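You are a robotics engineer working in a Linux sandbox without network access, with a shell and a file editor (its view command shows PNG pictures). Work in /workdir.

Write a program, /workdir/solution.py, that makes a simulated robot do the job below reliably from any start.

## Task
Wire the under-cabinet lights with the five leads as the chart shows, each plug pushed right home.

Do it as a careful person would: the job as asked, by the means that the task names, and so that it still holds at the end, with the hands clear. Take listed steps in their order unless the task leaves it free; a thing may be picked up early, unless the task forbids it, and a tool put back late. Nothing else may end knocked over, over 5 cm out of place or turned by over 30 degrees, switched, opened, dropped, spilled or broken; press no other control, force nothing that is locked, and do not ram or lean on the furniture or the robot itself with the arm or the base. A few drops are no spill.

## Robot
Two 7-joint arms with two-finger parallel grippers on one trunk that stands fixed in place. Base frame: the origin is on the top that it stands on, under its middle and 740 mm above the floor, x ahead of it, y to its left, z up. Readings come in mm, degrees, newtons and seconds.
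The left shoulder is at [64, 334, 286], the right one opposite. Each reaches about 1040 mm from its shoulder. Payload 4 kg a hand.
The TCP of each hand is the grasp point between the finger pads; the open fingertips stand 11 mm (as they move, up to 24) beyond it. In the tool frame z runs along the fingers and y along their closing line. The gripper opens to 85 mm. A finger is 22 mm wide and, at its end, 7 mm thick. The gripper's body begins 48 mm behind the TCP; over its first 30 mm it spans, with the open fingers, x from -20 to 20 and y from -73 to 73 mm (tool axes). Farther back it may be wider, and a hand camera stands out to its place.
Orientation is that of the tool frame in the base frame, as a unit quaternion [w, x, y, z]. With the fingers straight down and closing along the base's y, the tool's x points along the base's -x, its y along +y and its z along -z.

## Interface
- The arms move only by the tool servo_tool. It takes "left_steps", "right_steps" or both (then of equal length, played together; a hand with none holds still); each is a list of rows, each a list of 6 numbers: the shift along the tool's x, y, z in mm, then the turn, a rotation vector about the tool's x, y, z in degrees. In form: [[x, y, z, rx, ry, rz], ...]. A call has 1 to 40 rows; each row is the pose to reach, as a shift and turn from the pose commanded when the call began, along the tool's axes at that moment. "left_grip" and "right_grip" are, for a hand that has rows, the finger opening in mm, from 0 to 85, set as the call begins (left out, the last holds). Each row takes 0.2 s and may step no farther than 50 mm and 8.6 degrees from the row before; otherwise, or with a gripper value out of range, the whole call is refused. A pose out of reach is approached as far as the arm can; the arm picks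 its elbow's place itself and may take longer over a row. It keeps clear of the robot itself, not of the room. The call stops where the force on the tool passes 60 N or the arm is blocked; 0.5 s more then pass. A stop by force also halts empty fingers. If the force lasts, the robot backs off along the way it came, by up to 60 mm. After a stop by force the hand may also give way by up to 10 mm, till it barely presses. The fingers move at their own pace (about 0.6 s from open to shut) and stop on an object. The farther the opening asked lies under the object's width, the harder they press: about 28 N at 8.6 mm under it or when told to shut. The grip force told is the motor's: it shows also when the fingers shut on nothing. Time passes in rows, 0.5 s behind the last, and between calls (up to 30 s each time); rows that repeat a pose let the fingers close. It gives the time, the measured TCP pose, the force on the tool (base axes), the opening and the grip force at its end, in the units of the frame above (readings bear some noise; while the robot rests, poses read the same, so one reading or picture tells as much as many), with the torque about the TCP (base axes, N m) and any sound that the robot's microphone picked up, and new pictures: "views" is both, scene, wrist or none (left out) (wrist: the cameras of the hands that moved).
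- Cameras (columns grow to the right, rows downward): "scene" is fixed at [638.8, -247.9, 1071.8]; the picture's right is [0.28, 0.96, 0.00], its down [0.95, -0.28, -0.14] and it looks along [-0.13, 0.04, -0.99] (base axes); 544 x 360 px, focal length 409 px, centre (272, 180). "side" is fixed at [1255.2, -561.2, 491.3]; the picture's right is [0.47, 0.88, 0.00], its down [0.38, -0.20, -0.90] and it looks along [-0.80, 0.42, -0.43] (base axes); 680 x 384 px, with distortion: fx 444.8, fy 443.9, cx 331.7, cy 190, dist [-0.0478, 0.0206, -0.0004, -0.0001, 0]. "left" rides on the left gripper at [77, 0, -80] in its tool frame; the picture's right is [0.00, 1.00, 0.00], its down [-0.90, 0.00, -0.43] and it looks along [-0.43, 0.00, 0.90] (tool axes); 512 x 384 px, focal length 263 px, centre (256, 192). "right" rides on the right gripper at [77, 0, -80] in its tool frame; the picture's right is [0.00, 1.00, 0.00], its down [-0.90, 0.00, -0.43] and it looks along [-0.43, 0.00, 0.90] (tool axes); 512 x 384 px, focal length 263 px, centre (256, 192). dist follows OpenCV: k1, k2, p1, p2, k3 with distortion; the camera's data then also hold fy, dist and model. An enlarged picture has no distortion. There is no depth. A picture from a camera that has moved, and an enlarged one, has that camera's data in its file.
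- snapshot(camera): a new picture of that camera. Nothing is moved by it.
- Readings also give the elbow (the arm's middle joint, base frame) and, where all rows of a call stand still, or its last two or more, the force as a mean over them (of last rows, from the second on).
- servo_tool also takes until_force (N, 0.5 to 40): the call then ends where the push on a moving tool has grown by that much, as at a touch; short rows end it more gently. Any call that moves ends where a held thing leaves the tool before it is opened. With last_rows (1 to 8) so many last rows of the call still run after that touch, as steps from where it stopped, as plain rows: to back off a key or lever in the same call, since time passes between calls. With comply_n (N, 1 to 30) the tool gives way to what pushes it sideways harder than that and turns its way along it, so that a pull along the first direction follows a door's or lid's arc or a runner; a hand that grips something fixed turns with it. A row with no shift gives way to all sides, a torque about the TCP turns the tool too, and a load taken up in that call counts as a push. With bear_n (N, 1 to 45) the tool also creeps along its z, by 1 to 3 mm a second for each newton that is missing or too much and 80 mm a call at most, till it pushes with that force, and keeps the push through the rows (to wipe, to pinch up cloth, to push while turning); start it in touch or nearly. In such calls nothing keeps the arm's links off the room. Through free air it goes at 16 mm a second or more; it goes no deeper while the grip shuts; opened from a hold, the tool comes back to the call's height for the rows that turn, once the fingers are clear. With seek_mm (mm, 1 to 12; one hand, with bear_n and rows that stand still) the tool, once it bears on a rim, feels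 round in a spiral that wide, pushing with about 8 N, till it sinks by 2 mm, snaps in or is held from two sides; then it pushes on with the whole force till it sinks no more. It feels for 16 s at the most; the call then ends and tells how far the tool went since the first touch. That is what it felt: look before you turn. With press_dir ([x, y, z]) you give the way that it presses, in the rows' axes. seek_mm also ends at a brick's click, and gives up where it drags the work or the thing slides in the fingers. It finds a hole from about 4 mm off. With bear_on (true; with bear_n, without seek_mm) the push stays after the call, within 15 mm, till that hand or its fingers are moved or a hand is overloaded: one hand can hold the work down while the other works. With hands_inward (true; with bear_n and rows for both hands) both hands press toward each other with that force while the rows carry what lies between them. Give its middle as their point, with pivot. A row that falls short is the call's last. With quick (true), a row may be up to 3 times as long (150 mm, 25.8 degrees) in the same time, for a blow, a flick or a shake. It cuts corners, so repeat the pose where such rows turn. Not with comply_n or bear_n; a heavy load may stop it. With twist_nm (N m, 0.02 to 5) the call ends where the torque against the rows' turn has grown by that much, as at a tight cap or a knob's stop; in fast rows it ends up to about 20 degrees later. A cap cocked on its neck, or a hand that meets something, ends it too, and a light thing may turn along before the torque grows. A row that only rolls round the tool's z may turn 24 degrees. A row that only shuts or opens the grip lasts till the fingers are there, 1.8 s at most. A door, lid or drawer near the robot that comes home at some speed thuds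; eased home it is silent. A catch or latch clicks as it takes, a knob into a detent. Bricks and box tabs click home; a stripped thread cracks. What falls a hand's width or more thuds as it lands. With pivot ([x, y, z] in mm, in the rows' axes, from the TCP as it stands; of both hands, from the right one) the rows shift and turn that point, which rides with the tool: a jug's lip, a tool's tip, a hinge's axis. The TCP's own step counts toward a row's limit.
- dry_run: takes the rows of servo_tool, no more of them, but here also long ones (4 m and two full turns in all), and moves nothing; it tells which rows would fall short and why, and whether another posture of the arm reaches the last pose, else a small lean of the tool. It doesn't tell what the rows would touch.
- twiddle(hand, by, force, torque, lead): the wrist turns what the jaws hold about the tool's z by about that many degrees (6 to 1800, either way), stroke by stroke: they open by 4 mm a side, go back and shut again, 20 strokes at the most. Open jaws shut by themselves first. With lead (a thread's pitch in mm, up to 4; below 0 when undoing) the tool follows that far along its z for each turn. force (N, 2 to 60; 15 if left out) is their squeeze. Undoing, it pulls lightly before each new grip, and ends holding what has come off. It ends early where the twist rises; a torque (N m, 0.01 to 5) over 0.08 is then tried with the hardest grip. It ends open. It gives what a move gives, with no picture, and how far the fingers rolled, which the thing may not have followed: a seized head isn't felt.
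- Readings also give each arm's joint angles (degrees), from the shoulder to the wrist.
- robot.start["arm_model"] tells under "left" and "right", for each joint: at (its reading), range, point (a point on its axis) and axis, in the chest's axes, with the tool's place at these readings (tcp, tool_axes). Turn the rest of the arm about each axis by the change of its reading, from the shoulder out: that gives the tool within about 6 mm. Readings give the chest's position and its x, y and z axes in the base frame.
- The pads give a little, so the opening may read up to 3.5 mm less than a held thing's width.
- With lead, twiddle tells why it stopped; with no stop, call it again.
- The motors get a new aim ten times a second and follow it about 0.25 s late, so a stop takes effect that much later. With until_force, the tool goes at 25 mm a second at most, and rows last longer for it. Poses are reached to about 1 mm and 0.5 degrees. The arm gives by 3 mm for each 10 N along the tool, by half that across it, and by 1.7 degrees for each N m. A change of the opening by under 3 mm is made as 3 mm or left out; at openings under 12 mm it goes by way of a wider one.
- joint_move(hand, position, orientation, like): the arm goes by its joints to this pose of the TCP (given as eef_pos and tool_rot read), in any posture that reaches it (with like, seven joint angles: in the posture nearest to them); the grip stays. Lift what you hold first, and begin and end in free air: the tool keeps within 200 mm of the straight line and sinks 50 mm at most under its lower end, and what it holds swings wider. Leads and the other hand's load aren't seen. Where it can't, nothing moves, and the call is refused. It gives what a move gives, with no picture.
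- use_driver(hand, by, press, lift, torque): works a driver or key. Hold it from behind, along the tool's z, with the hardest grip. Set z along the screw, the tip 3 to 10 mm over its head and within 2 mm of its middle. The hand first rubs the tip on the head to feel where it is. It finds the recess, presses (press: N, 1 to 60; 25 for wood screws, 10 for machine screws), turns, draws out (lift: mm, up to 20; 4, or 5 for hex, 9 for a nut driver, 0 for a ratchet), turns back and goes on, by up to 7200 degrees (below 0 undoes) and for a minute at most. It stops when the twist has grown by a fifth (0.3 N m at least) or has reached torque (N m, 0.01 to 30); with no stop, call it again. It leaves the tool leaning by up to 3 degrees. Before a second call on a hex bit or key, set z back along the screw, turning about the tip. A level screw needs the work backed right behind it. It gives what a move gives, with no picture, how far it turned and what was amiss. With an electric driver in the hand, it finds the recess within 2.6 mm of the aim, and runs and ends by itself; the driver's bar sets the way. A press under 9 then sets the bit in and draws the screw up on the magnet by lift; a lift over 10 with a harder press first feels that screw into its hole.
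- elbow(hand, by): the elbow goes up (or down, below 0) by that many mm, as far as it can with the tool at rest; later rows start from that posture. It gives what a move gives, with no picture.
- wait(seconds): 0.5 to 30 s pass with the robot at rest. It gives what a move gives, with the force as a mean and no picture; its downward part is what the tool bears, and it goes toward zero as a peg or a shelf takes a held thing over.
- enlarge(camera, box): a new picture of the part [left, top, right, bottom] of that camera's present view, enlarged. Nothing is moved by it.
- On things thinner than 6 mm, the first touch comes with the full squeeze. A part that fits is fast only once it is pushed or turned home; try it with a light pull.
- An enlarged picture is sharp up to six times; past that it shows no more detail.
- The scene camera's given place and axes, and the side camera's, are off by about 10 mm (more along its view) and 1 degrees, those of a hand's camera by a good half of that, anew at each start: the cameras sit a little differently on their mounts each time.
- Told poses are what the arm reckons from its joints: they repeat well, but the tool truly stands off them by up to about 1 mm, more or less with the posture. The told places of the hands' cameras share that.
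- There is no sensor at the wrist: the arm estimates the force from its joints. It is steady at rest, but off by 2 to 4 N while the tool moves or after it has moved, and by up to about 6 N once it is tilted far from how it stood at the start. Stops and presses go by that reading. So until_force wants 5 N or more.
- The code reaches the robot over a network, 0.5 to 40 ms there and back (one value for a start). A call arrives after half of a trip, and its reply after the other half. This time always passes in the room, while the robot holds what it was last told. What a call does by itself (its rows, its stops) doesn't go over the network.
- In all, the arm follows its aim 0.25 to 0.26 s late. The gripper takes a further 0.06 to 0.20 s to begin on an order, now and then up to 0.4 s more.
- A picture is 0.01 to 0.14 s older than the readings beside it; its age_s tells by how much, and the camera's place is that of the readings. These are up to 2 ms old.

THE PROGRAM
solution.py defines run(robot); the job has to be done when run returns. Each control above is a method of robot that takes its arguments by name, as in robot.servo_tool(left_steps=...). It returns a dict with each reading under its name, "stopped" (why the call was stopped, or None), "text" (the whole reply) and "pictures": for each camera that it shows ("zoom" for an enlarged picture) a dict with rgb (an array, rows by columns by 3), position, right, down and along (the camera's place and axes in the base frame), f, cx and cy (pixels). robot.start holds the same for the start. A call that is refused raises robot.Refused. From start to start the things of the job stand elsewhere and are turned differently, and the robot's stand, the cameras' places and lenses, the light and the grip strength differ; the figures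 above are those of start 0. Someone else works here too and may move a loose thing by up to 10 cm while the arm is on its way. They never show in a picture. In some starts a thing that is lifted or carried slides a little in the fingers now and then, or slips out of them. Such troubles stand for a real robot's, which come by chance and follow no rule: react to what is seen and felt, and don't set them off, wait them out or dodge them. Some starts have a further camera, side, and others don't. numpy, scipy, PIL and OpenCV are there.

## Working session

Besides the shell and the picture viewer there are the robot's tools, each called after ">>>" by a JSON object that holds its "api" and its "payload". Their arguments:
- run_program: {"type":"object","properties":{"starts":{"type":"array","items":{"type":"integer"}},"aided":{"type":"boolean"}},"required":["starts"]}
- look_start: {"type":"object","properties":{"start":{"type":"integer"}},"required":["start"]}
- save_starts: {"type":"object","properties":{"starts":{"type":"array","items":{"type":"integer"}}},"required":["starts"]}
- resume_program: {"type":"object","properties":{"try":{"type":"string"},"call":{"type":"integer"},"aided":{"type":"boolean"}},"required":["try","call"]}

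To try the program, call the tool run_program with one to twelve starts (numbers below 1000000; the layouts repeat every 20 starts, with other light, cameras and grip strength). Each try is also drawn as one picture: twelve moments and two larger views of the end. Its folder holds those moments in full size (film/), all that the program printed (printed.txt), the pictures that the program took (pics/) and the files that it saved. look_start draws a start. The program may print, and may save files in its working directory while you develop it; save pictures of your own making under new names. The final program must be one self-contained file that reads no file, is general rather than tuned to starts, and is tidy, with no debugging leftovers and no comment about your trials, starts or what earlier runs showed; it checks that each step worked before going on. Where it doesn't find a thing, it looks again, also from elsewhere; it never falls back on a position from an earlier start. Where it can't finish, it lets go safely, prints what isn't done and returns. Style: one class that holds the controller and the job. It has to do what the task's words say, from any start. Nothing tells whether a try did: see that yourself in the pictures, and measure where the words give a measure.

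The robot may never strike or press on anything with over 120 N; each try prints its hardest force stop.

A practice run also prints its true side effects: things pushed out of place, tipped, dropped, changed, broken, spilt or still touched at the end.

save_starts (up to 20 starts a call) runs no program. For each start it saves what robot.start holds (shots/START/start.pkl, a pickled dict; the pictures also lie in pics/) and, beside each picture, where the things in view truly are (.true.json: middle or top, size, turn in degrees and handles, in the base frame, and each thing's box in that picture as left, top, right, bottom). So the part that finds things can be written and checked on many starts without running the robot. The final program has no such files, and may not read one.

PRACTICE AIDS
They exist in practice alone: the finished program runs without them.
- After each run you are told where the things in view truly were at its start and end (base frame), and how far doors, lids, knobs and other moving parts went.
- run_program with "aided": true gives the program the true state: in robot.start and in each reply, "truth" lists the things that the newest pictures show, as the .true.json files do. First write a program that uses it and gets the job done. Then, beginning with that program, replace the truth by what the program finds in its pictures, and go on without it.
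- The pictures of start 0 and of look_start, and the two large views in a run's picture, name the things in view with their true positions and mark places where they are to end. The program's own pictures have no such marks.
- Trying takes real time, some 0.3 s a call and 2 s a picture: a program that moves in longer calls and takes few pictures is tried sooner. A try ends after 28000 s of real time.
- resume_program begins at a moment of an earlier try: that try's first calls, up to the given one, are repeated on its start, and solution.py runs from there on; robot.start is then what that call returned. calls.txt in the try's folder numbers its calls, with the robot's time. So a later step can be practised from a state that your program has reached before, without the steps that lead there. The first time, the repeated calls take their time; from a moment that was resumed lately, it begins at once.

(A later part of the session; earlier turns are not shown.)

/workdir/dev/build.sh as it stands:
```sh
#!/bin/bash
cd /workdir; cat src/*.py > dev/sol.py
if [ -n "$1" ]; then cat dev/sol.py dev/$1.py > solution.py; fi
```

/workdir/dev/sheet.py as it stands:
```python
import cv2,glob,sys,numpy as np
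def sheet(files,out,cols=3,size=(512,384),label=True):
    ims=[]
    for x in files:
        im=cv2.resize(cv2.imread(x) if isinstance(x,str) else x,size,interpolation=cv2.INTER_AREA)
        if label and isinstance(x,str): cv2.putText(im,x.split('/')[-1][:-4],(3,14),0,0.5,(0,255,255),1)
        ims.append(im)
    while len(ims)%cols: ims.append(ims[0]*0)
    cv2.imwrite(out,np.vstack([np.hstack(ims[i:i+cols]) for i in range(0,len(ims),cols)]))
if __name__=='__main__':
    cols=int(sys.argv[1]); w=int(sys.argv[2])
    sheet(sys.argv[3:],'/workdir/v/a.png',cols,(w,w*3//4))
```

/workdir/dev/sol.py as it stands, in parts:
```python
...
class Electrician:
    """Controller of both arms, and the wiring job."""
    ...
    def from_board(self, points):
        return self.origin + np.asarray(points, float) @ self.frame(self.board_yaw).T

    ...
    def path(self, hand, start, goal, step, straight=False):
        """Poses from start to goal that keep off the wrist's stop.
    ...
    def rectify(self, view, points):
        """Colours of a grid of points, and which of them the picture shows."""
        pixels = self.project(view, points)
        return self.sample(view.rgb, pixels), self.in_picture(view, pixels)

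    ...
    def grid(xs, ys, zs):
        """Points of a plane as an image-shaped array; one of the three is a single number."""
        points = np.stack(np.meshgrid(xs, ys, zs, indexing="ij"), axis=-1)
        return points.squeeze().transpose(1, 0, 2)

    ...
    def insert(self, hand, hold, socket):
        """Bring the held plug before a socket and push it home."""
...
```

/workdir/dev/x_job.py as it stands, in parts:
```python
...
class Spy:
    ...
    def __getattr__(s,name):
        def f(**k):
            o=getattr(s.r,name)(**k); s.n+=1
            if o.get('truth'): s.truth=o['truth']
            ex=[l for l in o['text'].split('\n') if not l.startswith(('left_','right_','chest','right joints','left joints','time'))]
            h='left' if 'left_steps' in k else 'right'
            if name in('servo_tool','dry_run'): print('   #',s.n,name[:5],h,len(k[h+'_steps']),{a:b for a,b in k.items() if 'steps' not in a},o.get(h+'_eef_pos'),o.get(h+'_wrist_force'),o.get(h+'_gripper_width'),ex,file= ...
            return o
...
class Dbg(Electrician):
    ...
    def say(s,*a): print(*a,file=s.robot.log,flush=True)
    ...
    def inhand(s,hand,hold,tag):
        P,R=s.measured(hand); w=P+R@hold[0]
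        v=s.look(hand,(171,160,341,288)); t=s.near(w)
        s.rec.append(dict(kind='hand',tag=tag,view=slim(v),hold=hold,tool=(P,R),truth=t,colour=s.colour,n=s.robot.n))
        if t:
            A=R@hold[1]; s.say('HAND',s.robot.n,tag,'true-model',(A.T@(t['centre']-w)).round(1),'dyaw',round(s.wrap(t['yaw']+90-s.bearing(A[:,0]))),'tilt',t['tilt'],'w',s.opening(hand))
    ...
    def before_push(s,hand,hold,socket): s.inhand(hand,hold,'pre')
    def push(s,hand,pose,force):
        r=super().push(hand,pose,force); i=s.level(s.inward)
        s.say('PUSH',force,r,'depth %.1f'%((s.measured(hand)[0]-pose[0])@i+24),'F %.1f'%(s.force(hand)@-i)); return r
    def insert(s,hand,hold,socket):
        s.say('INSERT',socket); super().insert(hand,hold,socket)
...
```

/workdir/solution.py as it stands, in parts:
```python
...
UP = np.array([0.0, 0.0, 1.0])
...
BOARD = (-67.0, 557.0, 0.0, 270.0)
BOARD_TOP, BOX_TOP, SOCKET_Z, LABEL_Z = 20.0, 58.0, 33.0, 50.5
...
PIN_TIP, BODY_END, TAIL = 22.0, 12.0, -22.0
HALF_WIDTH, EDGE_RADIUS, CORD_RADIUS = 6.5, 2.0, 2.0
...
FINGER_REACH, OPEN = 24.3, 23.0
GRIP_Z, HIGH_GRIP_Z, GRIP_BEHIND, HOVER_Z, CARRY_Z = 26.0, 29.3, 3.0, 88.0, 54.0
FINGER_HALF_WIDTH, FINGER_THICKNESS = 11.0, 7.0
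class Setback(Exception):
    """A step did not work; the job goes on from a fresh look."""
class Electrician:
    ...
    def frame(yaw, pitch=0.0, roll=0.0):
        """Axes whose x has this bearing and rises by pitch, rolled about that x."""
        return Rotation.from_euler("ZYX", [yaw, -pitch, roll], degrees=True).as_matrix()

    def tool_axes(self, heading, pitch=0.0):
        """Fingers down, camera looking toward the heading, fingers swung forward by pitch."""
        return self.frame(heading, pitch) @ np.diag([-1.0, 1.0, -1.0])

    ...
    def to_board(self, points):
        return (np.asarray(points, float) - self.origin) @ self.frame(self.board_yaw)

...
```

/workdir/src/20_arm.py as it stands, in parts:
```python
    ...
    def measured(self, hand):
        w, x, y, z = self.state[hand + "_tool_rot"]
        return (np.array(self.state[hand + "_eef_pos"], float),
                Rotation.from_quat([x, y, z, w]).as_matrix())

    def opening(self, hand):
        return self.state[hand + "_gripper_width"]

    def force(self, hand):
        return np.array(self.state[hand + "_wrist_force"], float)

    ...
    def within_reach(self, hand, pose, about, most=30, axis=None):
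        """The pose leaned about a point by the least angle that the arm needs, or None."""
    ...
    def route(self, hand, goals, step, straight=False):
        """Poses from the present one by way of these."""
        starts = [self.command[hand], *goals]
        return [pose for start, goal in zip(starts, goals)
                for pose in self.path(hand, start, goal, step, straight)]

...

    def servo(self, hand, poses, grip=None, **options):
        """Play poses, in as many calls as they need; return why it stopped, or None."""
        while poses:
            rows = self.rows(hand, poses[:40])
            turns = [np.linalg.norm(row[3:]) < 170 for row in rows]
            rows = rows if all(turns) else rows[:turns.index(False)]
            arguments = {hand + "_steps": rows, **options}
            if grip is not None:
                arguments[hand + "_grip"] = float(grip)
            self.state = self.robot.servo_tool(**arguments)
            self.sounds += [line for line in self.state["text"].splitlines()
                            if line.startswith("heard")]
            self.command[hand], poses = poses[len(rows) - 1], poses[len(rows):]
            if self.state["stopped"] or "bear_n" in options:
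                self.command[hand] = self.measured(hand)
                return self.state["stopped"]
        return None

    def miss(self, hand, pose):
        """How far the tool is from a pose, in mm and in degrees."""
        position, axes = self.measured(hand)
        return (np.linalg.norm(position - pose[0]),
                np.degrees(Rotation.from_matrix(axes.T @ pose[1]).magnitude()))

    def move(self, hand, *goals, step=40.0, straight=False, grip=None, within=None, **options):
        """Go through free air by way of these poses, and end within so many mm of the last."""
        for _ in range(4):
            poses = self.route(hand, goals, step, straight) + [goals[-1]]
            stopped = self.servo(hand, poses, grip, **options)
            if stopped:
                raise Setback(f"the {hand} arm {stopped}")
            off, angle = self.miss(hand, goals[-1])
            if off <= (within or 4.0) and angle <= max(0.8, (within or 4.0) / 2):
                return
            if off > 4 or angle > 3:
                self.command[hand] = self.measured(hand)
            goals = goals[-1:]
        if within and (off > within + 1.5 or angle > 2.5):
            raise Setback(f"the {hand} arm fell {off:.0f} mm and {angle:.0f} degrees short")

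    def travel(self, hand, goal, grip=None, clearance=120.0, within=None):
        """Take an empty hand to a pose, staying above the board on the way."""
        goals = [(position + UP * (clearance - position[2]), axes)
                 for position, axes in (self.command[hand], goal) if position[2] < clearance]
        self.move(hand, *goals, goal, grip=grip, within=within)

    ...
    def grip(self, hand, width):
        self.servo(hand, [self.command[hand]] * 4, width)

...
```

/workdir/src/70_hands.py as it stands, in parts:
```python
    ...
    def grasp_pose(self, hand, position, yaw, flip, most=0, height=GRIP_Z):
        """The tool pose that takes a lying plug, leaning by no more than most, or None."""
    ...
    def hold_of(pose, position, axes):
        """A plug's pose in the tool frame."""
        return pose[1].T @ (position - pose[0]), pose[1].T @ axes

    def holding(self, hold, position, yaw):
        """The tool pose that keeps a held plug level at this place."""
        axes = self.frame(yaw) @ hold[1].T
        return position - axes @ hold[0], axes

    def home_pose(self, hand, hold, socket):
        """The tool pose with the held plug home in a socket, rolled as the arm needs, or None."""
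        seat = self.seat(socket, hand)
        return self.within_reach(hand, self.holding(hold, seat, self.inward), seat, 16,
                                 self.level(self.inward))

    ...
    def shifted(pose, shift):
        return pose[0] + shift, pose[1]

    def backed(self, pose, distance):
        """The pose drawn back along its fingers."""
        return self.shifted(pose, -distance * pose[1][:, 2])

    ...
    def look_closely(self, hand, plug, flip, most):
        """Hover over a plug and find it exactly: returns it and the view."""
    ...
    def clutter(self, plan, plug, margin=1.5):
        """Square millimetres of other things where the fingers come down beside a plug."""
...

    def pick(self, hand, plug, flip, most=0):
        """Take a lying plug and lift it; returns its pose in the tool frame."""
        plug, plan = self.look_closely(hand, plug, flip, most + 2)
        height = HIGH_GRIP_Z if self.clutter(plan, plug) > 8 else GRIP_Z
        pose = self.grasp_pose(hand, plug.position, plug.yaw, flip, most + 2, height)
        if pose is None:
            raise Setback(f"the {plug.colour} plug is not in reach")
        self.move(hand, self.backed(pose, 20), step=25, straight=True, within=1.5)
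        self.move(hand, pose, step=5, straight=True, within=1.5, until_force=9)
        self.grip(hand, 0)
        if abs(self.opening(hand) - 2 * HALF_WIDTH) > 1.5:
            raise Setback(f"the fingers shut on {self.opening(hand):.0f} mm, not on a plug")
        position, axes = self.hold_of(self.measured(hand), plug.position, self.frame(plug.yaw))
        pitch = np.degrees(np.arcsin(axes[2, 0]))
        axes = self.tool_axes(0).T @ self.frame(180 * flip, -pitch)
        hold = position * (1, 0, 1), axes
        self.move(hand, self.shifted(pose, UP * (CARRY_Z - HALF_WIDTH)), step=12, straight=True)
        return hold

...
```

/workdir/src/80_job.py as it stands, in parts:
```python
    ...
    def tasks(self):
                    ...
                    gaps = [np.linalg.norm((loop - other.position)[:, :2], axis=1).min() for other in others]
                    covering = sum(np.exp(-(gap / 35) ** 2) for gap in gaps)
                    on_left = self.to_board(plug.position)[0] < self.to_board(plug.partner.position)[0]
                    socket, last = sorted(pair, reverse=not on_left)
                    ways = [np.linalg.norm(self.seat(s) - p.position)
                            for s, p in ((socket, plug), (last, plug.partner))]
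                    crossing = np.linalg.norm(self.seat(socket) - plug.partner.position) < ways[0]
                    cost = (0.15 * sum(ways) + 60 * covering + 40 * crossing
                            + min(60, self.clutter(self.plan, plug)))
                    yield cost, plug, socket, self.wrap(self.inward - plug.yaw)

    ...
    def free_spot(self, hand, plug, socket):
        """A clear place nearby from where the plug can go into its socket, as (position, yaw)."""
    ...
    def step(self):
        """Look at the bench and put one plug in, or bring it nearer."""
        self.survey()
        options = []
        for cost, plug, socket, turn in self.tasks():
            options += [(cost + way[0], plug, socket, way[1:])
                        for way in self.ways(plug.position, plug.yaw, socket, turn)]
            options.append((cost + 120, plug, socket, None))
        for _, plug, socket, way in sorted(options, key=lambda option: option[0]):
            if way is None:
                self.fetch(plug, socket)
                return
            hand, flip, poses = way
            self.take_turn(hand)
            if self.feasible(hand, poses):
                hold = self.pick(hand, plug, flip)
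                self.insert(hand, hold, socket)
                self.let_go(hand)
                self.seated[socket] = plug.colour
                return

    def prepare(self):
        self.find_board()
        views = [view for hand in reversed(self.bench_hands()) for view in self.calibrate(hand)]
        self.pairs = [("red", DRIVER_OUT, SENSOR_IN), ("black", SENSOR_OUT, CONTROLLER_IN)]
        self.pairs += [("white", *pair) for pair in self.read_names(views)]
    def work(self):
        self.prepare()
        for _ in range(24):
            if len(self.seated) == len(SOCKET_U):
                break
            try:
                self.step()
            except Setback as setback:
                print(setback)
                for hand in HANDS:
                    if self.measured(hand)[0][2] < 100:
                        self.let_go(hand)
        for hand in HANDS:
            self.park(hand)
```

```bash
cd /workdir; sed -i "s/: the force on the tool changed by as much as was asked; the commanded pose now lies on the row's line, as far along as the tool got/ F/" runs/010_start29/log.txt; cut -c1-200 runs/010_start29/log.txt | sed -n '86,125p'; grep -n -B12 "66 N" runs/010_start29/log.txt | cut -c1-200 | head -30
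```

```text
   # 108 servo right 2 {} [616.3, -138.7, 52.1] [-0.5, 0.7, -0.8] 12.8 []
   # 109 servo right 2 {} [616.2, -138.7, 52.0] [-0.5, 0.6, -0.7] 12.8 []
   # 110 servo right 2 {} [616.2, -138.8, 52.0] [-0.6, 0.7, -0.8] 12.8 []
HAND 111 pre true-model [0.7 0.3 0.4] dyaw 0 tilt 90 w 12.8
   # 112 servo right 17 {'until_force': 8} [615.9, -132.8, 51.9] [0.2, -1.3, -1.1] 12.8 ["stopped in row 8 (right hand) F"]
PUSH 8 False depth 2.4 F 1.3
   # 113 servo right 13 {'until_force': 16} [614.9, -129.4, 52.3] [-0.2, -2.3, -1.7] 12.8 ["stopped in row 10 (right hand) F"]
PUSH 16 False depth 5.8 F 2.3
   # 114 servo right 12 {'until_force': 16} [615.1, -129.2, 52.3] [0.5, -2.0, -1.5] 12.8 ["stopped in row 9 (right hand) F"]
PUSH 16 False depth 6.0 F 2.0
SETBACK the plug does not go home
   # 115 servo right 2 {} [615.0, -129.4, 52.1] [-0.2, -1.6, -1.5] 12.8 []
   # 116 servo right 4 {'right_grip': 23.0} [615.4, -128.8, 52.3] [0.1, -0.6, -0.2] 22.8 []
   # 117 servo right 5 {} [615.4, -129.5, 98.1] [0.2, -2.0, -0.4] 22.8 []
   # 118 servo right 12 {'right_grip': 23.0} [499.1, -325.0, 419.6] [-0.2, -0.2, -0.3] 22.8 []
   # 119 servo right 2 {'right_grip': 23.0} [499.5, -319.5, 422.5] [-0.4, -0.1, 1.4] 22.8 []
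SURVEY 126 pairs ok True margin 168 min score 0.44 cost 81
   # 127 dry_r right 13 {} None None None ['every row is in reach']
   # 128 servo right 25 {'right_grip': 23.0} [621.6, -119.3, 86.9] [-2.1, -1.1, 0.1] 22.8 []
SETBACK the white plug is no longer where it was
   # 130 servo right 2 {} [621.6, -119.4, 87.2] [-2.2, -1.2, 0.2] 22.8 []
   # 131 servo right 4 {'right_grip': 23.0} [621.5, -119.4, 87.1] [-2.1, -1.1, 0.2] 22.8 []
   # 132 servo right 5 {} [621.4, -119.1, 132.4] [-0.4, 0.3, -0.9] 22.8 []
   # 133 servo right 25 {'right_grip': 23.0} [497.5, -320.1, 422.6] [0.5, -0.3, -0.2] 22.8 []
SURVEY 140 pairs ok True margin 171 min score 0.45 cost 80
   # 141 dry_r right 13 {} None None None ['every row is in reach']
   # 142 servo right 24 {'right_grip': 23.0} [620.7, -118.4, 88.1] [-0.8, -1.3, -0.1] 22.8 []
SETBACK the white plug is no longer where it was
   # 144 servo right 2 {} [620.5, -118.5, 88.3] [-0.9, -1.3, -0.1] 22.8 []
   # 145 servo right 4 {'right_grip': 23.0} [620.5, -118.5, 88.2] [-0.9, -1.3, 0.0] 22.8 []
   # 146 servo right 5 {} [620.5, -119.0, 133.5] [0.1, -0.1, -0.5] 22.8 []
   # 147 servo right 25 {'right_grip': 23.0} [498.2, -320.8, 422.3] [1.1, -1.8, 0.1] 22.8 []
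SURVEY 154 pairs ok True margin 233 min score 0.54 cost 25
   # 155 dry_r right 3 {} None None None ['every row is in reach']
   # 156 servo right 12 {'right_grip': 23.0} [621.1, -116.1, 87.5] [-1.5, -0.6, 1.0] 22.8 []
   # 158 servo right 2 {'right_grip': 23.0} [612.5, -115.4, 88.2] [-0.3, -0.1, 0.7] 22.8 []
HOVER 159 right white flip False most 2 [367.  -2.   6.] 2 score 0.53 err [ 13.8  -1.8 -26.5] 2 tilt 90 clutter 10
   # 160 servo right 3 {} [617.1, -115.2, 81.6] [-18.0, -4.6, 53.6] 20.0 []
   # 161 servo right 3 {} [621.4, -115.3, 81.5] [-2.5, -1.2, 3.2] 18.4 ['stops so far: 1, the hardest at 66 N', 'stopped in row 2 (right hand): the force on the tool passed its limit at 66 N (the read
SETBACK the right arm stopped in row 2 (right hand): the force on the tool passed its limit at 66 N (the readings are from after the stop); the commanded pose is now the measured one
112-   # 142 servo right 24 {'right_grip': 23.0} [620.7, -118.4, 88.1] [-0.8, -1.3, -0.1] 22.8 []
113-SETBACK the white plug is no longer where it was
114-   # 144 servo right 2 {} [620.5, -118.5, 88.3] [-0.9, -1.3, -0.1] 22.8 []
115-   # 145 servo right 4 {'right_grip': 23.0} [620.5, -118.5, 88.2] [-0.9, -1.3, 0.0] 22.8 []
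116-   # 146 servo right 5 {} [620.5, -119.0, 133.5] [0.1, -0.1, -0.5] 22.8 []
117-   # 147 servo right 25 {'right_grip': 23.0} [498.2, -320.8, 422.3] [1.1, -1.8, 0.1] 22.8 []
118-SURVEY 154 pairs ok True margin 233 min score 0.54 cost 25
119-   # 155 dry_r right 3 {} None None None ['every row is in reach']
120-   # 156 servo right 12 {'right_grip': 23.0} [621.1, -116.1, 87.5] [-1.5, -0.6, 1.0] 22.8 []
121-   # 158 servo right 2 {'right_grip': 23.0} [612.5, -115.4, 88.2] [-0.3, -0.1, 0.7] 22.8 []
122-HOVER 159 right white flip False most 2 [367.  -2.   6.] 2 score 0.53 err [ 13.8  -1.8 -26.5] 2 tilt 90 clutter 10
123-   # 160 servo right 3 {} [617.1, -115.2, 81.6] [-18.0, -4.6, 53.6] 20.0 []
124:   # 161 servo right 3 {} [621.4, -115.3, 81.5] [-2.5, -1.2, 3.2] 18.4 ['stops so far: 1, the hardest at 66 N', 'stopped in row 2 (right hand): the force on the tool passed its limit at 66 N (the 
125:SETBACK the right arm stopped in row 2 (right hand): the force on the tool passed its limit at 66 N (the readings are from after the stop); the commanded pose is now the measured one
126:   # 162 servo right 2 {} [622.4, -115.0, 81.7] [-1.4, -1.7, 2.6] 23.6 ['stops so far: 1, the hardest at 66 N']
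127:   # 163 servo right 4 {'right_grip': 23.0} [622.4, -115.0, 81.7] [-1.4, -1.7, 2.6] 23.6 ['stops so far: 1, the hardest at 66 N']
128:   # 164 servo right 5 {} [621.3, -115.8, 125.5] [-2.0, 0.2, -0.6] 23.2 ['stops so far: 1, the hardest at 66 N']
129:   # 165 servo right 11 {'right_grip': 23.0} [496.0, -319.1, 420.3] [-0.3, -0.6, -1.2] 23.2 ['stops so far: 1, the hardest at 66 N']
130:   # 166 servo right 2 {'right_grip': 23.0} [500.0, -320.4, 422.1] [-0.8, -0.6, -0.7] 23.2 ['stops so far: 1, the hardest at 66 N']
131-SURVEY 173 pairs ok True margin 168 min score 0.41 cost 82
132-   # 174 dry_r right 13 {} None None None ['every row is in reach']
133:   # 175 servo right 24 {'right_grip': 23.0} [621.1, -116.6, 88.4] [0.7, -1.2, -1.0] 23.2 ['stops so far: 1, the hardest at 66 N']
134-SETBACK the white plug is no longer where it was
135:   # 177 servo right 2 {} [621.2, -116.8, 88.8] [0.7, -1.2, -1.0] 23.2 ['stops so far: 1, the hardest at 66 N']
136:   # 178 servo right 4 {'right_grip': 23.0} [621.1, -116.8, 88.7] [0.7, -1.2, -0.9] 23.2 ['stops so far: 1, the hardest at 66 N']
137:   # 179 servo right 5 {} [621.6, -117.1, 133.5] [-0.8, -1.5, -0.9] 23.2 ['stops so far: 1, the hardest at 66 N']
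138:   # 180 servo right 25 {'right_grip': 23.0} [500.4, -319.2, 423.3] [0.0, -1.1, 0.2] 23.2 ['stops so far: 1, the hardest at 66 N']
139-SURVEY 187 pairs ok True margin 173 min score 0.43 cost 82
140-   # 188 dry_r right 13 {} None None None ['every row is in reach']
141:   # 189 servo right 24 {'right_grip': 23.0} [621.9, -117.3, 88.1] [-0.3, -1.3, 0.8] 23.2 ['stops so far: 1, the hardest at 66 N']
```

```bash
cd /workdir; cat > dev/rec.py <<'E'
import sys,pickle,glob,numpy as np,cv2
sys.path.insert(0,'dev')
from sol import *
from sheet import sheet
from types import SimpleNamespace as NS
def load(d):
    d=glob.glob('runs/'+d)[0]; start=int(d.split('start')[1].split('_')[0])
    E=Electrician(NS(start=pickle.load(open(f'shots/{start%20}/start.pkl','rb'))))
    D=pickle.load(open(d+'/d.pkl','rb'))
    E.origin,E.board_yaw,E.mount,E.sockets,E.pairs=D['origin'],D['yaw'],D['mount'],D['sockets'],D['pairs']
    for r in D['rec']:
        for v in r.get('views',[])+([r['view']] if 'view' in r else []): v.rgb=v.rgb.astype(np.float32)
    return E,D['rec']
def mosaic(E,views,box=(-170,690,-340,40),scale=1.0):
    P=E.from_board(E.grid(np.arange(box[0],box[1],scale),np.arange(box[3],box[2],-scale),0))
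    M=np.zeros((*P.shape[:2],3),np.float32)
    for v in views:
        rgb,seen=E.rectify(v,P); M[seen]=rgb[seen]
    return np.ascontiguousarray(M[...,::-1]).astype(np.uint8)
def bgr(v): return np.ascontiguousarray(v.rgb[...,::-1]).astype(np.uint8)
E
python3 - <<'E'
import sys; sys.path.insert(0,'dev')
from rec import *
E,R=load('010_start29')
S=[r for r in R if r['kind']=='survey']; H=[r for r in R if r['kind']=='hand']; V=[r for r in R if r['kind']=='hover']
top=np.hstack([mosaic(E,S[1]['views'],(-100,668,-300,40)),mosaic(E,S[3]['views'],(-100,668,-300,40))])
bot=np.hstack([bgr(H[0]['view']),bgr(H[1]['view']),bgr(H[5]['view'])])
cv2.imwrite('v/a.png',np.vstack([top,bot[:,:top.shape[1]]]))
E
```

```text
(no output)
```

View /workdir/v/a.png

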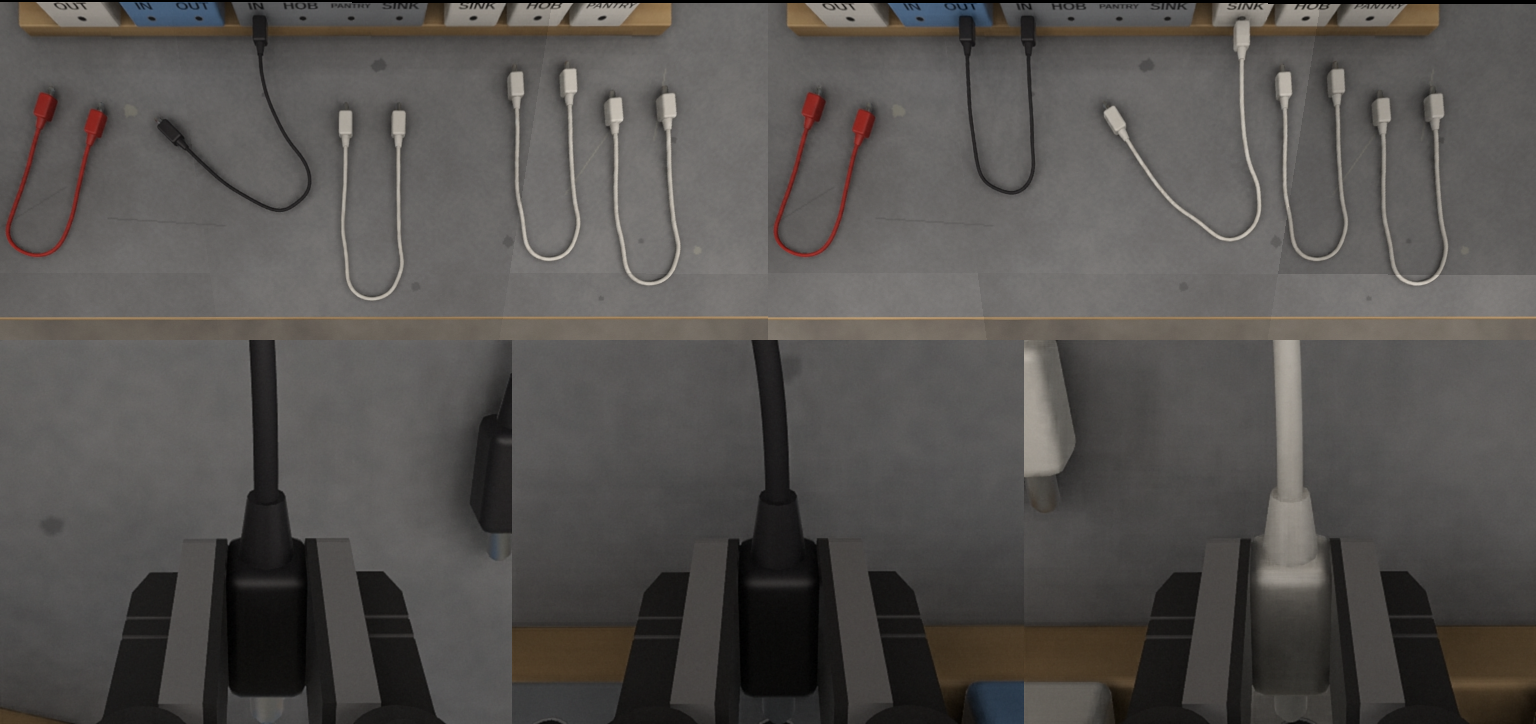

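```bash
cd /workdir; python3 - <<'E'
p='/workdir/src/20_arm.py'; s=open(p).read()
old=s[s.index("    def servo("):s.index("    def miss(")]
new='''    def servo(self, hand, poses, grip=None, **options):
        """Play poses, in as many calls as they need; return why it stopped, or None."""
        while poses:
            rows = self.rows(hand, poses[:40])
            turns = [np.linalg.norm(row[3:]) < 170 for row in rows]
            rows = rows if all(turns) else rows[:turns.index(False)]
            arguments = {hand + "_steps": rows, **options}
            if grip is not None:
                arguments[hand + "_grip"] = float(grip)
            self.state = self.robot.servo_tool(**arguments)
            self.sounds += [line for line in self.state["text"].splitlines()
                            if line.startswith("heard")]
            start, stopped = self.command[hand], self.state["stopped"]
            self.command[hand], poses = poses[len(rows) - 1], poses[len(rows):]
            if stopped and "on the row's line" in self.state["text"]:
                way = self.command[hand][0] - start[0]
                share = (self.measured(hand)[0] - start[0]) @ way / max(way @ way, 1e-9)
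                self.command[hand] = start[0] + share * way, self.command[hand][1]
            elif stopped or "bear_n" in options:
                self.command[hand] = self.measured(hand)
            if stopped:
                return stopped
        return None

    def feel(self, hand, goal, force, step=5.0):
        """Go straight toward a pose till the force grows by so much; tell whether it did."""
        poses = self.route(hand, [goal], step, straight=True) + [goal]
        return self.servo(hand, poses, until_force=force) is not None

'''
s=s.replace(old,new)
old=s[s.index("    def move("):s.index("    def travel(")]
new='''    def move(self, hand, *goals, step=40.0, straight=False, grip=None, within=None):
        """Go through free air by way of these poses, and end within so many mm of the last."""
        for _ in range(4):
            stopped = self.servo(hand, self.route(hand, goals, step, straight) + [goals[-1]], grip)
            if stopped:
                raise Setback(f"the {hand} arm {stopped}")
            off, angle = self.miss(hand, goals[-1])
            if off <= (within or 6.0) and angle <= 2.5:
                return
            goals = goals[-1:]
            if "the commanded pose is now the measured one" in self.state["text"]:
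                self.command[hand] = self.measured(hand)
        if within:
            raise Setback(f"the {hand} arm fell {off:.0f} mm and {angle:.0f} degrees short")

'''
s=s.replace(old,new)
open(p,'w').write(s)

p='/workdir/src/70_hands.py'; s=open(p).read()
old=s[s.index("    def pick("):]
new='''    def fingers_fit(self, position, yaw, ignore=None):
        """Whether open fingers round this place clear the board and all other plugs."""
        extent = (FINGER_HALF_WIDTH + 1.5, OPEN / 2 + FINGER_THICKNESS + 1.5)
        fingers = position + self.grid(*(np.linspace(-e, e, 9) for e in extent), 0) @ self.frame(yaw).T
        u, v, _ = self.to_board(fingers).T
        if np.any((v > -1) & (u > BOARD[0] - 2) & (u < BOARD[1] + 2)):
            return False
        for other in self.plugs:
            x, y, _ = ((fingers - other.position) @ self.frame(other.yaw)).T
            if other is not ignore and np.any((x > TAIL + 3) & (x < PIN_TIP) & (abs(y) < HALF_WIDTH)):
                return False
        return True

    def pick(self, hand, known, flip, most=0):
        """Take a lying plug and lift it; returns its pose in the tool frame."""
        plug, plan = self.look_closely(hand, known, flip, most + 2)
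        height = HIGH_GRIP_Z if self.clutter(plan, plug) > 8 else GRIP_Z
        pose = self.grasp_pose(hand, plug.position, plug.yaw, flip, most + 2, height)
        if pose is None or not self.fingers_fit(plug.position - GRIP_BEHIND * self.level(plug.yaw),
                                                plug.yaw, known):
            raise Setback(f"the fingers can't get at the {plug.colour} plug")
        self.move(hand, self.backed(pose, HOVER_Z - GRIP_Z), straight=True, within=3.0)
        for _ in range(2):
            touched = self.feel(hand, pose, 10)
            if not touched:
                break
        if self.miss(hand, pose)[0] > 3:
            raise Setback(f"the fingers don't get down round the {plug.colour} plug")
        self.grip(hand, 0)
        if abs(self.opening(hand) - 2 * HALF_WIDTH) > 1.5:
            raise Setback(f"the fingers shut on {self.opening(hand):.0f} mm, not on a plug")
        position, axes = self.hold_of(self.measured(hand), plug.position, self.frame(plug.yaw))
        pitch = np.degrees(np.arcsin(axes[2, 0]))
        axes = self.tool_axes(0).T @ self.frame(180 * flip, -pitch)
        hold = position * (1, 0, 1), axes
        self.after_grip(hand, hold)
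        self.move(hand, self.shifted(pose, UP * (CARRY_Z - HALF_WIDTH)), step=12, straight=True)
        return hold

    def after_grip(self, hand, hold):
        pass

    def let_go(self, hand):
        """Open the fingers where they are, and draw them out upward."""
        self.grip(hand, OPEN)
        self.move(hand, self.backed(self.command[hand], 45), step=15, straight=True)

    def snapped(self):
        return any("snap" in sound or "click" in sound for sound in self.sounds)

    def push(self, hand, force):
        """Push the held plug on toward its socket; tell whether it has snapped home."""
        self.feel(hand, self.shifted(self.command[hand], (16 + 0.7 * force) * self.level(self.inward)), force, 2.0)
        return self.snapped()

    def seek(self, hand, hold):
        """Feel round for the hole with the pin, then set the plug straight in it."""
        axes = self.command[hand][1]
        pin = hold[0] + hold[1] @ (PIN_TIP - 2, 0, 0)
        self.servo(hand, [self.command[hand]] * 2, bear_n=10, seek_mm=7,
                   press_dir=(axes.T @ self.level(self.inward)).tolist())
        position, turned = self.measured(hand)
        self.move(hand, (position + turned @ pin - axes @ pin, axes), straight=True)

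    def insert(self, hand, hold, socket):
        """Bring the held plug before a socket and push it home."""
        inward = self.level(self.inward)
        home = self.home_pose(hand, hold, socket)
        if home is None:
            raise Setback("the socket is out of reach")
        pin = PIN_TIP - BODY_END
        outside = self.shifted(home, -(pin + 14) * inward)
        before = self.shifted(home, -(pin + 4) * inward)
        self.move(hand, self.shifted(outside, UP * (CARRY_Z - SOCKET_Z)), step=20, straight=True, within=5)
        self.move(hand, outside, before, step=6, straight=True, within=3.0)
        self.before_push(hand, hold, socket)
        self.move(hand, self.shifted(before, 0.8 * (before[0] - self.measured(hand)[0])), straight=True)
        self.sounds = []
        self.home = home
        if self.push(hand, 8) or self.push(hand, 20):
            return
        if (self.measured(hand)[0] - home[0]) @ inward < 3 - pin:
            self.seek(hand, hold)
        if self.snapped() or any(self.push(hand, force) for force in (22, 31, 40)):
            return
        raise Setback("the plug does not go home")

    def before_push(self, hand, hold, socket):
        pass

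    def put_down(self, hand, hold, position, yaw):
        level = self.holding(hold, position + UP * 0.5, yaw)
        pose = self.within_reach(hand, level, position, 10, self.level(yaw)) or level
        self.move(hand, self.shifted(pose, UP * (CARRY_Z - HALF_WIDTH)), step=20, straight=True)
        self.feel(hand, pose, 8)
        self.let_go(hand)

'''
s=s.replace(old,new)
open(p,'w').write(s)
p='/workdir/src/80_job.py'; s=open(p).read()
s=s.replace('''                self.insert(hand, hold, socket)
''','''                try:
                    self.insert(hand, hold, socket)
                except Setback:
                    if self.opening(hand) > 3:
                        self.move(hand, self.shifted(self.command[hand], -22 * self.level(self.inward)),
                                  step=4, straight=True)
                        self.put_down(hand, hold, *self.free_spot(hand, plug, socket))
                    raise
''')
s=s.replace("+ min(60, self.clutter(self.plan, plug)))","+ min(60, self.clutter(self.plan, plug))\n                            + 200 * (not self.fingers_fit(plug.position, plug.yaw, plug)))")
s=s.replace("for _ in range(24):","for _ in range(18):")
open(p,'w').write(s)
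p='/workdir/dev/x_job.py'; s=open(p).read()
s=s.replace('''    def push(s,hand,pose,force):
        r=super().push(hand,pose,force); i=s.level(s.inward)
        s.say('PUSH',force,r,'depth %.1f'%((s.measured(hand)[0]-pose[0])@i+24),'F %.1f'%(s.force(hand)@-i)); return r
''','''    def where(s,hand):
        d=s.frame(s.inward).T@(s.measured(hand)[0]-s.home[0])+(10,0,0); return 'depth/side/up %s ang %.1f'%(d.round(1),s.miss(hand,s.home)[1])
    def push(s,hand,force):
        r=super().push(hand,force); s.say('PUSH',force,r,s.where(hand)); return r
    def seek(s,hand,hold):
        super().seek(hand,hold); s.say('SEEK',s.where(hand))
    def after_grip(s,hand,hold): s.inhand(hand,hold,'grip')
''')
s=s.replace("ex=[l for l in o['text']","ex=[l.replace(\": the force on the tool changed by as much as was asked; the commanded pose now lies on the row's line, as far along as the tool got\",' F') for l in o['text']")
s=s.replace("(171,160,341,288)","(171,170,341,298)")
open(p,'w').write(s)
E
dev/build.sh x_job; python3 -c "import ast;ast.parse(open('solution.py').read())"
```

```text
(no output)
```

>>> {"api": "run_program", "payload": {"starts": [29,24], "aided": true}}

```text
start 29: the program ran to its end; ended at 405 s after 403 calls; force stops 0; side effects: none; picture: runs/011_start29/film.png
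truly, at the start (base frame, mm): red lead middle [197.0, -273.0, 3.0]; red plug middle [199.0, -181.0, 7.0], turned -18.0 degrees; red plug middle [249.0, -197.0, 7.0], turned -18.0 degrees; black lead middle [374.0, -288.0, 3.0]; black plug middle [323.0, -212.0, 7.0], turned 17.0 degrees; black plug middle [372.0, -196.0, 7.0], turned 17.0 degrees; white lead middle [521.0, -299.0, 3.0]; white plug middle [495.0, -198.0, 7.0], turned 0.0 degrees; white plug middle [547.0, -199.0, 7.0], turned 0.0 degrees; white lead middle [695.0, -260.0, 3.0]; white plug middle [663.0, -161.0, 7.0], turned 3.0 degrees; white plug middle [715.0, -158.0, 7.0], turned 3.0 degrees; white lead middle [794.0, -285.0, 3.0]; white plug middle [759.0, -186.0, 7.0], turned 5.0 degrees; white plug middle [811.0, -182.0, 7.0], turned 5.0 degrees; wiring chart middle [525.0, 311.0, 133.0], turned -3.0 degrees
truly, at the end (base frame, mm): red lead middle [197.0, -273.0, 3.0]; red plug middle [199.0, -181.0, 7.0], turned -18.0 degrees; red plug middle [249.0, -197.0, 7.0], turned -18.0 degrees; black lead middle [388.0, -209.0, 17.0]; black plug middle [359.0, -123.0, 32.0], turned 0.0 degrees; black plug middle [416.0, -122.0, 33.0], turned 0.0 degrees; white lead middle [595.0, -245.0, 10.0]; white plug middle [497.0, -194.0, 7.0], turned 34.0 degrees; white plug middle [615.0, -122.0, 33.0], turned 0.0 degrees; white lead middle [695.0, -260.0, 3.0]; white plug middle [663.0, -161.0, 7.0], turned 3.0 degrees; white plug middle [715.0, -158.0, 7.0], turned 3.0 degrees; white lead middle [794.0, -285.0, 3.0]; white plug middle [759.0, -186.0, 7.0], turned 5.0 degrees; white plug middle [811.0, -182.0, 7.0], turned 5.0 degrees; wiring chart middle [525.0, 311.0, 133.0], turned -3.0 degrees
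the right arm fell 3 mm and 2 degrees short
the fingers don't get down round the white plug
the right arm fell 3 mm and 2 degrees short
the right arm fell 3 mm and 2 degrees short
the right arm fell 3 mm and 2 degrees short
the right arm fell 4 mm and 2 degrees short
the right arm fell 3 mm and 2 degrees short
the right arm fell 4 mm and 2 degrees short
the right arm fell 4 mm and 2 degrees short
the right arm fell 4 mm and 2 degrees short
the right arm fell 4 mm and 1 degrees short
the right arm fell 4 mm and 1 degrees short
the right arm fell 4 mm and 2 degrees short
the right arm fell 3 mm and 2 degrees short
the right arm fell 4 mm and 2 degrees short
seated [2, 3, 7] 405

start 24: the program ran to its end; ended at 557 s after 437 calls; force stops 0; side effects: none; picture: runs/011_start24/film.png
truly, at the start (base frame, mm): red lead middle [252.0, -264.0, 3.0]; red plug middle [237.0, -174.0, 7.0], turned -8.0 degrees; red plug middle [289.0, -180.0, 7.0], turned -8.0 degrees; black lead middle [363.0, -243.0, 3.0]; black plug middle [366.0, -151.0, 7.0], turned -19.0 degrees; black plug middle [416.0, -168.0, 7.0], turned -19.0 degrees; white lead middle [540.0, -277.0, 4.0]; white plug middle [452.0, -227.0, 7.0], turned 37.0 degrees; white plug middle [512.0, -166.0, 7.0], turned 23.0 degrees; white lead middle [564.0, -250.0, 3.0]; white plug middle [598.0, -152.0, 7.0], turned -35.0 degrees; white plug middle [642.0, -181.0, 7.0], turned -31.0 degrees; white lead middle [810.0, -259.0, 3.0]; white plug middle [793.0, -157.0, 7.0], turned -6.0 degrees; white plug middle [845.0, -162.0, 7.0], turned -6.0 degrees; wiring chart middle [426.0, 310.0, 133.0], turned 6.0 degrees
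truly, at the end (base frame, mm): red lead middle [332.0, -208.0, 18.0]; red plug middle [300.0, -122.0, 33.0], turned 0.0 degrees; red plug middle [365.0, -122.0, 33.0], turned 0.0 degrees; black lead middle [438.0, -208.0, 18.0]; black plug middle [409.0, -122.0, 33.0], turned 0.0 degrees; black plug middle [466.0, -122.0, 33.0], turned 0.0 degrees; white lead middle [637.0, -195.0, 30.0]; white plug middle [507.0, -123.0, 33.0], turned 3.0 degrees; white plug middle [725.0, -123.0, 33.0], turned 1.0 degrees; white lead middle [643.0, -208.0, 30.0]; white plug middle [596.0, -122.0, 33.0], turned 0.0 degrees; white plug middle [665.0, -123.0, 32.0], turned 0.0 degrees; white lead middle [666.0, -203.0, 30.0]; white plug middle [551.0, -122.0, 33.0], turned 0.0 degrees; white plug middle [785.0, -122.0, 33.0], turned 0.0 degrees; wiring chart middle [426.0, 310.0, 133.0], turned 6.0 degrees
the fingers don't get down round the red plug
the fingers don't get down round the red plug
the right arm fell 3 mm and 0 degrees short
the right arm fell 13 mm and 0 degrees short
the right arm fell 12 mm and 0 degrees short
seated [0, 1, 2, 3, 4, 5, 6, 7, 8, 9] 557
```

```bash
cd /workdir; grep -v "#" runs/011_start24/log.txt | grep -v "HAND.*grip" | cut -c1-130; echo; grep -n -m1 -B5 "SETBACK" runs/011_start29/log.txt | cut -c1-200;  grep -B6 "SETBACK the fingers" runs/011_start29/log.txt | cut -c1-200
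```

```text
SURVEY 33 pairs ok True margin 26 min score 0.54 cost 11
HOVER 36 right white flip False most 2 [344. -71.   6.] -31 score 0.87 err [ 1.2 -1.8 -0.5] 0 tilt 90 clutter 0
HAND 42 lift true-model [-1.1  0.5 -0.5] dyaw 0 tilt 90 w 13.2
INSERT 7
HAND 45 pre true-model [-1.7  0.1  0.5] dyaw 0 tilt 90 w 13.2
PUSH 8 False depth/side/up [ 3.7 -0.1  0. ] ang 0.4
PUSH 20 True depth/side/up [11.3  0.4 -0.1] ang 0.8
SURVEY 58 pairs ok True margin 1 min score 0.53 cost 14
HOVER 61 right white flip False most 2 [299. -42.   6.] -36 score 0.84 err [ 0.7 -1.5 -0.5] 0 tilt 90 clutter 3
HAND 67 lift true-model [-0.1  0.1  0. ] dyaw 0 tilt 90 w 12.8
INSERT 6
HAND 70 pre true-model [-0.4  0.3  0.2] dyaw 0 tilt 90 w 12.8
PUSH 8 False depth/side/up [ 2.9  0.2 -0. ] ang 0.2
PUSH 20 True depth/side/up [10.2  0.6  0.4] ang 0.8
SURVEY 83 pairs ok True margin 40 min score 0.54 cost 18
HOVER 86 right white flip False most 2 [215. -55.   6.] 31 score 0.84 err [ 0.7 -1.1 -0.5] 0 tilt 90 clutter 0
HAND 92 lift true-model [-0.6  0.1  0.3] dyaw 0 tilt 90 w 12.8
INSERT 8
HAND 95 pre true-model [-1.   0.3  0.5] dyaw 0 tilt 90 w 12.8
PUSH 8 False depth/side/up [ 5.7  0.3 -0.1] ang 0.4
PUSH 20 True depth/side/up [10.7  0.1 -0.1] ang 0.9
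SURVEY 108 pairs ok True margin 8 min score 0.53 cost 18
HOVER 111 right white flip False most 2 [ 189. -113.    6.] 73 score 0.77 err [-0.1 -0.2 -0.5] 0 tilt 90 clutter 12
HAND 117 lift true-model [ 0.6  0.3 -0.4] dyaw 0 tilt 90 w 12.8
INSERT 4
HAND 120 pre true-model [-0.4 -0.1 -0.4] dyaw 0 tilt 90 w 13.2
PUSH 8 False depth/side/up [4.4 0.5 0.2] ang 0.2
PUSH 20 True depth/side/up [10.   0.2  0.5] ang 0.6
SURVEY 133 pairs ok False margin 3 min score 0.54 cost 22
HOVER 136 right black flip False most 2 [116. -58.   6.] -19 score 0.90 err [ 0.5 -0.7 -0.5] 0 tilt 90 clutter 0
HAND 142 lift true-model [-1.1  0.2 -0.4] dyaw 0 tilt 90 w 12.8
INSERT 3
HAND 145 pre true-model [-1.  -0.3 -0. ] dyaw 0 tilt 90 w 12.8
PUSH 8 False depth/side/up [5.2 0.3 0.2] ang 0.4
PUSH 20 True depth/side/up [10.4  0.4  0.3] ang 0.5
SURVEY 158 pairs ok True margin 0 min score 0.53 cost 40
HOVER 161 right black flip False most 2 [ 73. -37.   6.] 20 score 0.87 err [ 1.  -0.6 -0.5] 0 tilt 90 clutter 0
HAND 167 lift true-model [-1.4  0.6  0.8] dyaw 0 tilt 90 w 12.8
INSERT 2
HAND 170 pre true-model [-1.2  0.2  0.5] dyaw 0 tilt 90 w 12.8
PUSH 8 False depth/side/up [ 5.   0.  -0.3] ang 0.2
PUSH 20 True depth/side/up [10.9  0.3 -0.2] ang 0.4
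SURVEY 183 pairs ok False margin 1 min score 0.56 cost 24
HOVER 186 right red flip False most 2 [-10. -70.   6.] -7 score 0.95 err [ 0.2 -0.9 -0.5] 0 tilt 90 clutter 0
HAND 192 lift true-model [-0.7 -0.2 -0.4] dyaw 1 tilt 90 w 12.8
INSERT 1
HAND 195 pre true-model [-0.5  0.4 -0.1] dyaw 0 tilt 90 w 12.8
PUSH 8 False depth/side/up [ 5.8  0.7 -0.3] ang 0.2
PUSH 20 True depth/side/up [10.1  0.6 -0. ] ang 0.5
SURVEY 208 pairs ok True margin 1 min score 0.54 cost 40
HOVER 212 left red flip False most 2 [-57. -58.   6.] 38 score 0.94 err [ 0.1  0.3 -0.5] 1 tilt 90 clutter 0
SETBACK the fingers don't get down round the red plug
SURVEY 226 pairs ok False margin 1 min score 0.54 cost 24
HOVER 230 left red flip False most 2 [-57. -58.   6.] 38 score 0.94 err [ 0.1  0.4 -0.5] 1 tilt 90 clutter 0
SETBACK the fingers don't get down round the red plug
SURVEY 243 pairs ok False margin 2 min score 0.51 cost 23
HOVER 247 left red flip False most 2 [-57. -58.   6.] 37 score 0.95 err [ 0.1  0.2 -0.5] 0 tilt 90 clutter 0
HAND 253 lift true-model [-0.5  0.5  0.8] dyaw 0 tilt 90 w 12.8
INSERT 0
HAND 256 pre true-model [-0.6  0.  -0. ] dyaw 0 tilt 90 w 12.8
PUSH 8 False depth/side/up [ 4.7 -0.3 -0.2] ang 0.4
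PUSH 20 True depth/side/up [10.7 -0.  -0.1] ang 0.8
SURVEY 270 pairs ok False margin 2 min score 0.54 cost 23
HOVER 273 right white flip False most 32 [493. -46.   6.] -6 score 0.76 err [ 1.1 -0.5 -0.5] 0 tilt 90 clutter 0
SETBACK the right arm fell 3 mm and 0 degrees short
SURVEY 287 pairs ok False margin 0 min score 0.55 cost 24
HOVER 290 right white flip False most 32 [494. -45.   6.] -6 score 0.79 err [ 2.2 -1.4 -0.5] 0 tilt 90 clutter 0
HAND 296 lift true-model [-1.4  0.5  0.6] dyaw 0 tilt 90 w 13.6
PUT [440. -90.   6.]
SURVEY 308 pairs ok False margin 2 min score 0.53 cost 23
HOVER 311 right white flip False most 2 [439. -85.   6.] 13 score 0.90 err [ 1.  -0.8 -0.5] 0 tilt 90 clutter 0
HAND 317 lift true-model [-1.   0.3 -0.1] dyaw 0 tilt 90 w 12.8
INSERT 5
HAND 320 pre true-model [-0.7 -0.5  0.1] dyaw 0 tilt 90 w 12.8
PUSH 8 False depth/side/up [ 2.7  0.1 -0.2] ang 0.2
PUSH 20 True depth/side/up [10.6  0.5  0.7] ang 0.4
SURVEY 333 pairs ok False margin 5 min score 0.63 cost 22
HOVER 336 right white flip True most 32 [503. -53.   6.] -69 score 0.57 err [-3.1  1.3 -0.5] 0 tilt 90 clutter 14
HAND 342 lift true-model [ 3.2 -0.   0.2] dyaw 0 tilt 90 w 13.2
PUT [ 440. -130.    6.]
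SURVEY 355 pairs ok False margin 3 min score 0.74 cost 22
HOVER 358 right white flip False most 2 [ 444. -123.    6.] -60 score 0.85 err [ 1.  -0.5 -0.5] -1 tilt 90 clutter 12
HAND 364 lift true-model [-1.2 -0.7 -0.5] dyaw 0 tilt 90 w 12.8
INSERT 7
PUT [ 440. -100.    6.]
SETBACK the right arm fell 13 mm and 0 degrees short
SURVEY 384 pairs ok False margin 3 min score 0.61 cost 22
HOVER 387 right white flip False most 2 [420. -59.   6.] -33 score 0.71 err [ 1.4 -0.7 -0.5] 1 tilt 90 clutter 30
HAND 393 lift true-model [-1.7 -0.3  0.1] dyaw 0 tilt 90 w 12.8
INSERT 7
PUT [ 440. -100.    6.]
SETBACK the right arm fell 12 mm and 0 degrees short
SURVEY 419 pairs ok True margin 13 min score 0.71 cost 28
HOVER 422 right white flip False most 2 [438. -88.   6.] -41 score 0.76 err [ 1.3 -0.5 -0.5] -1 tilt 90 clutter 66
HAND 428 lift true-model [-1.   0.2  0. ] dyaw 0 tilt 90 w 12.8
INSERT 9
HAND 431 pre true-model [-1.2 -0.2 -0.3] dyaw 0 tilt 90 w 13.2
PUSH 8 False depth/side/up [ 7.9  0.1 -0.1] ang 0.1
PUSH 20 True depth/side/up [11.1  0.2 -0. ] ang 1.0

88-HOVER 114 right white flip False most 2 [246. -84.   6.] 34 score 0.84 err [-0.1  1.7 -0.5] 0 tilt 90 clutter 0
89-   # 115 servo right 2 {} [497.1, -195.4, 90.8] [0.2, -0.4, 0.4] 22.8 []
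90-   # 116 servo right 2 {} [497.0, -195.4, 90.7] [0.2, -0.5, 0.3] 22.8 []
91-   # 117 servo right 2 {} [497.0, -195.4, 90.7] [0.2, -0.5, 0.4] 22.8 []
92-   # 118 servo right 2 {} [497.0, -195.4, 90.7] [0.1, -0.5, 0.3] 22.8 []
93:SETBACK the right arm fell 3 mm and 2 degrees short
   # 132 dry_r right 5 {} None None None ['every row is in reach']
   # 133 servo right 10 {'right_grip': 23.0} [496.6, -194.7, 90.2] [-1.3, -1.6, -0.3] 22.8 []
HOVER 134 right white flip False most 2 [247. -84.   6.] 34 score 0.84 err [-0.2  1.6 -0.5] 0 tilt 90 clutter 0
   # 135 servo right 2 {} [497.2, -195.7, 90.4] [-1.1, -1.8, -0.4] 22.8 []
   # 136 servo right 2 {} [497.2, -195.6, 90.3] [-1.1, -1.8, -0.4] 22.8 []
   # 137 servo right 14 {'until_force': 10} [496.2, -197.2, 29.0] [-0.4, -1.5, -0.8] 22.8 []
SETBACK the fingers don't get down round the white plug
```

```bash
cd /workdir; sed -n '70,87p' runs/011_start29/log.txt | cut -c1-220; grep -B5 "SETBACK the fingers" runs/011_start24/log.txt | cut -c1-200 | head -6; grep -h -o "\[['\"].*" runs/011_start2*/log.txt | sed 's/[0-9]\+/N/g' | sort | uniq -c | sort -rn | cut -c1-300
```

```text
INSERT 7
   # 93 servo right 6 {} [614.1, -148.7, 73.9] [-3.4, 0.0, 0.1] 13.2 []
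   # 94 servo right 7 {} [613.5, -138.5, 52.0] [-0.7, -1.1, -0.3] 12.8 []
HAND 95 pre true-model [-0.1 -0.5  0.5] dyaw 0 tilt 90 w 12.8
   # 96 servo right 2 {} [614.3, -139.9, 52.7] [-0.8, -1.0, -0.5] 12.8 []
   # 97 servo right 12 {'until_force': 8} [614.7, -130.9, 52.2] [-1.3, -2.0, -0.8] 12.8 ['stopped in row 9 (right hand) F']
PUSH 8 False depth/side/up [ 4.4 -0.4 -0.2] ang 0.4
   # 98 servo right 17 {'until_force': 20} [614.7, -124.6, 52.5] [-1.3, -1.4, -1.2] 12.8 ['heard: snap', 'stopped in row 14 (right hand) F']
PUSH 20 True depth/side/up [10.7 -0.4  0.1] ang 1.7
   # 99 servo right 4 {'right_grip': 23.0} [614.7, -124.6, 52.4] [-1.0, -0.5, -1.5] 22.8 []
   # 100 servo right 5 {} [615.2, -123.9, 97.6] [-0.4, -0.9, -1.3] 22.8 []
   # 101 servo right 12 {'right_grip': 23.0} [500.3, -309.4, 428.6] [-0.3, -0.2, 0.0] 22.8 []
   # 102 servo right 2 {'right_grip': 23.0} [500.3, -309.0, 428.2] [-0.3, -0.2, 0.0] 22.8 []
   # 103 servo right 2 {'right_grip': 23.0} [500.3, -309.0, 428.2] [-0.3, -0.1, 0.0] 22.8 []
   # 104 servo right 2 {'right_grip': 23.0} [500.3, -309.0, 428.2] [-0.3, -0.1, 0.0] 22.8 []
SURVEY 111 pairs ok True margin 181 min score 0.54 cost 24
   # 112 dry_r right 5 {} None None None ['every row is in reach']
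   # 113 servo right 10 {'right_grip': 23.0} [496.7, -194.5, 90.5] [0.1, -0.6, 0.0] 22.8 []
   # 211 servo left 14 {'left_grip': 23.0} [247.2, -167.0, 85.6] [-0.9, 0.7, -0.8] 22.8 []
HOVER 212 left red flip False most 2 [-57. -58.   6.] 38 score 0.94 err [ 0.1  0.3 -0.5] 1 tilt 90 clutter 0
   # 213 servo left 2 {} [246.9, -168.6, 86.0] [0.5, -0.5, -0.2] 22.4 []
   # 214 servo left 2 {} [247.0, -168.6, 86.2] [0.5, -0.4, -0.3] 22.4 []
   # 215 servo left 14 {'until_force': 10} [246.7, -168.0, 24.2] [0.2, -0.3, 0.1] 22.4 []
SETBACK the fingers don't get down round the red plug
     35 ['every row is in reach']
     12 ['stopped in row N (right hand) F']
     12 ['heard: snap', 'stopped in row N (right hand) F']
      1 ['stopped in row N (left hand) F']
      1 ['heard: thud']
      1 ['heard: snap', 'stopped in row N (left hand) F']
```

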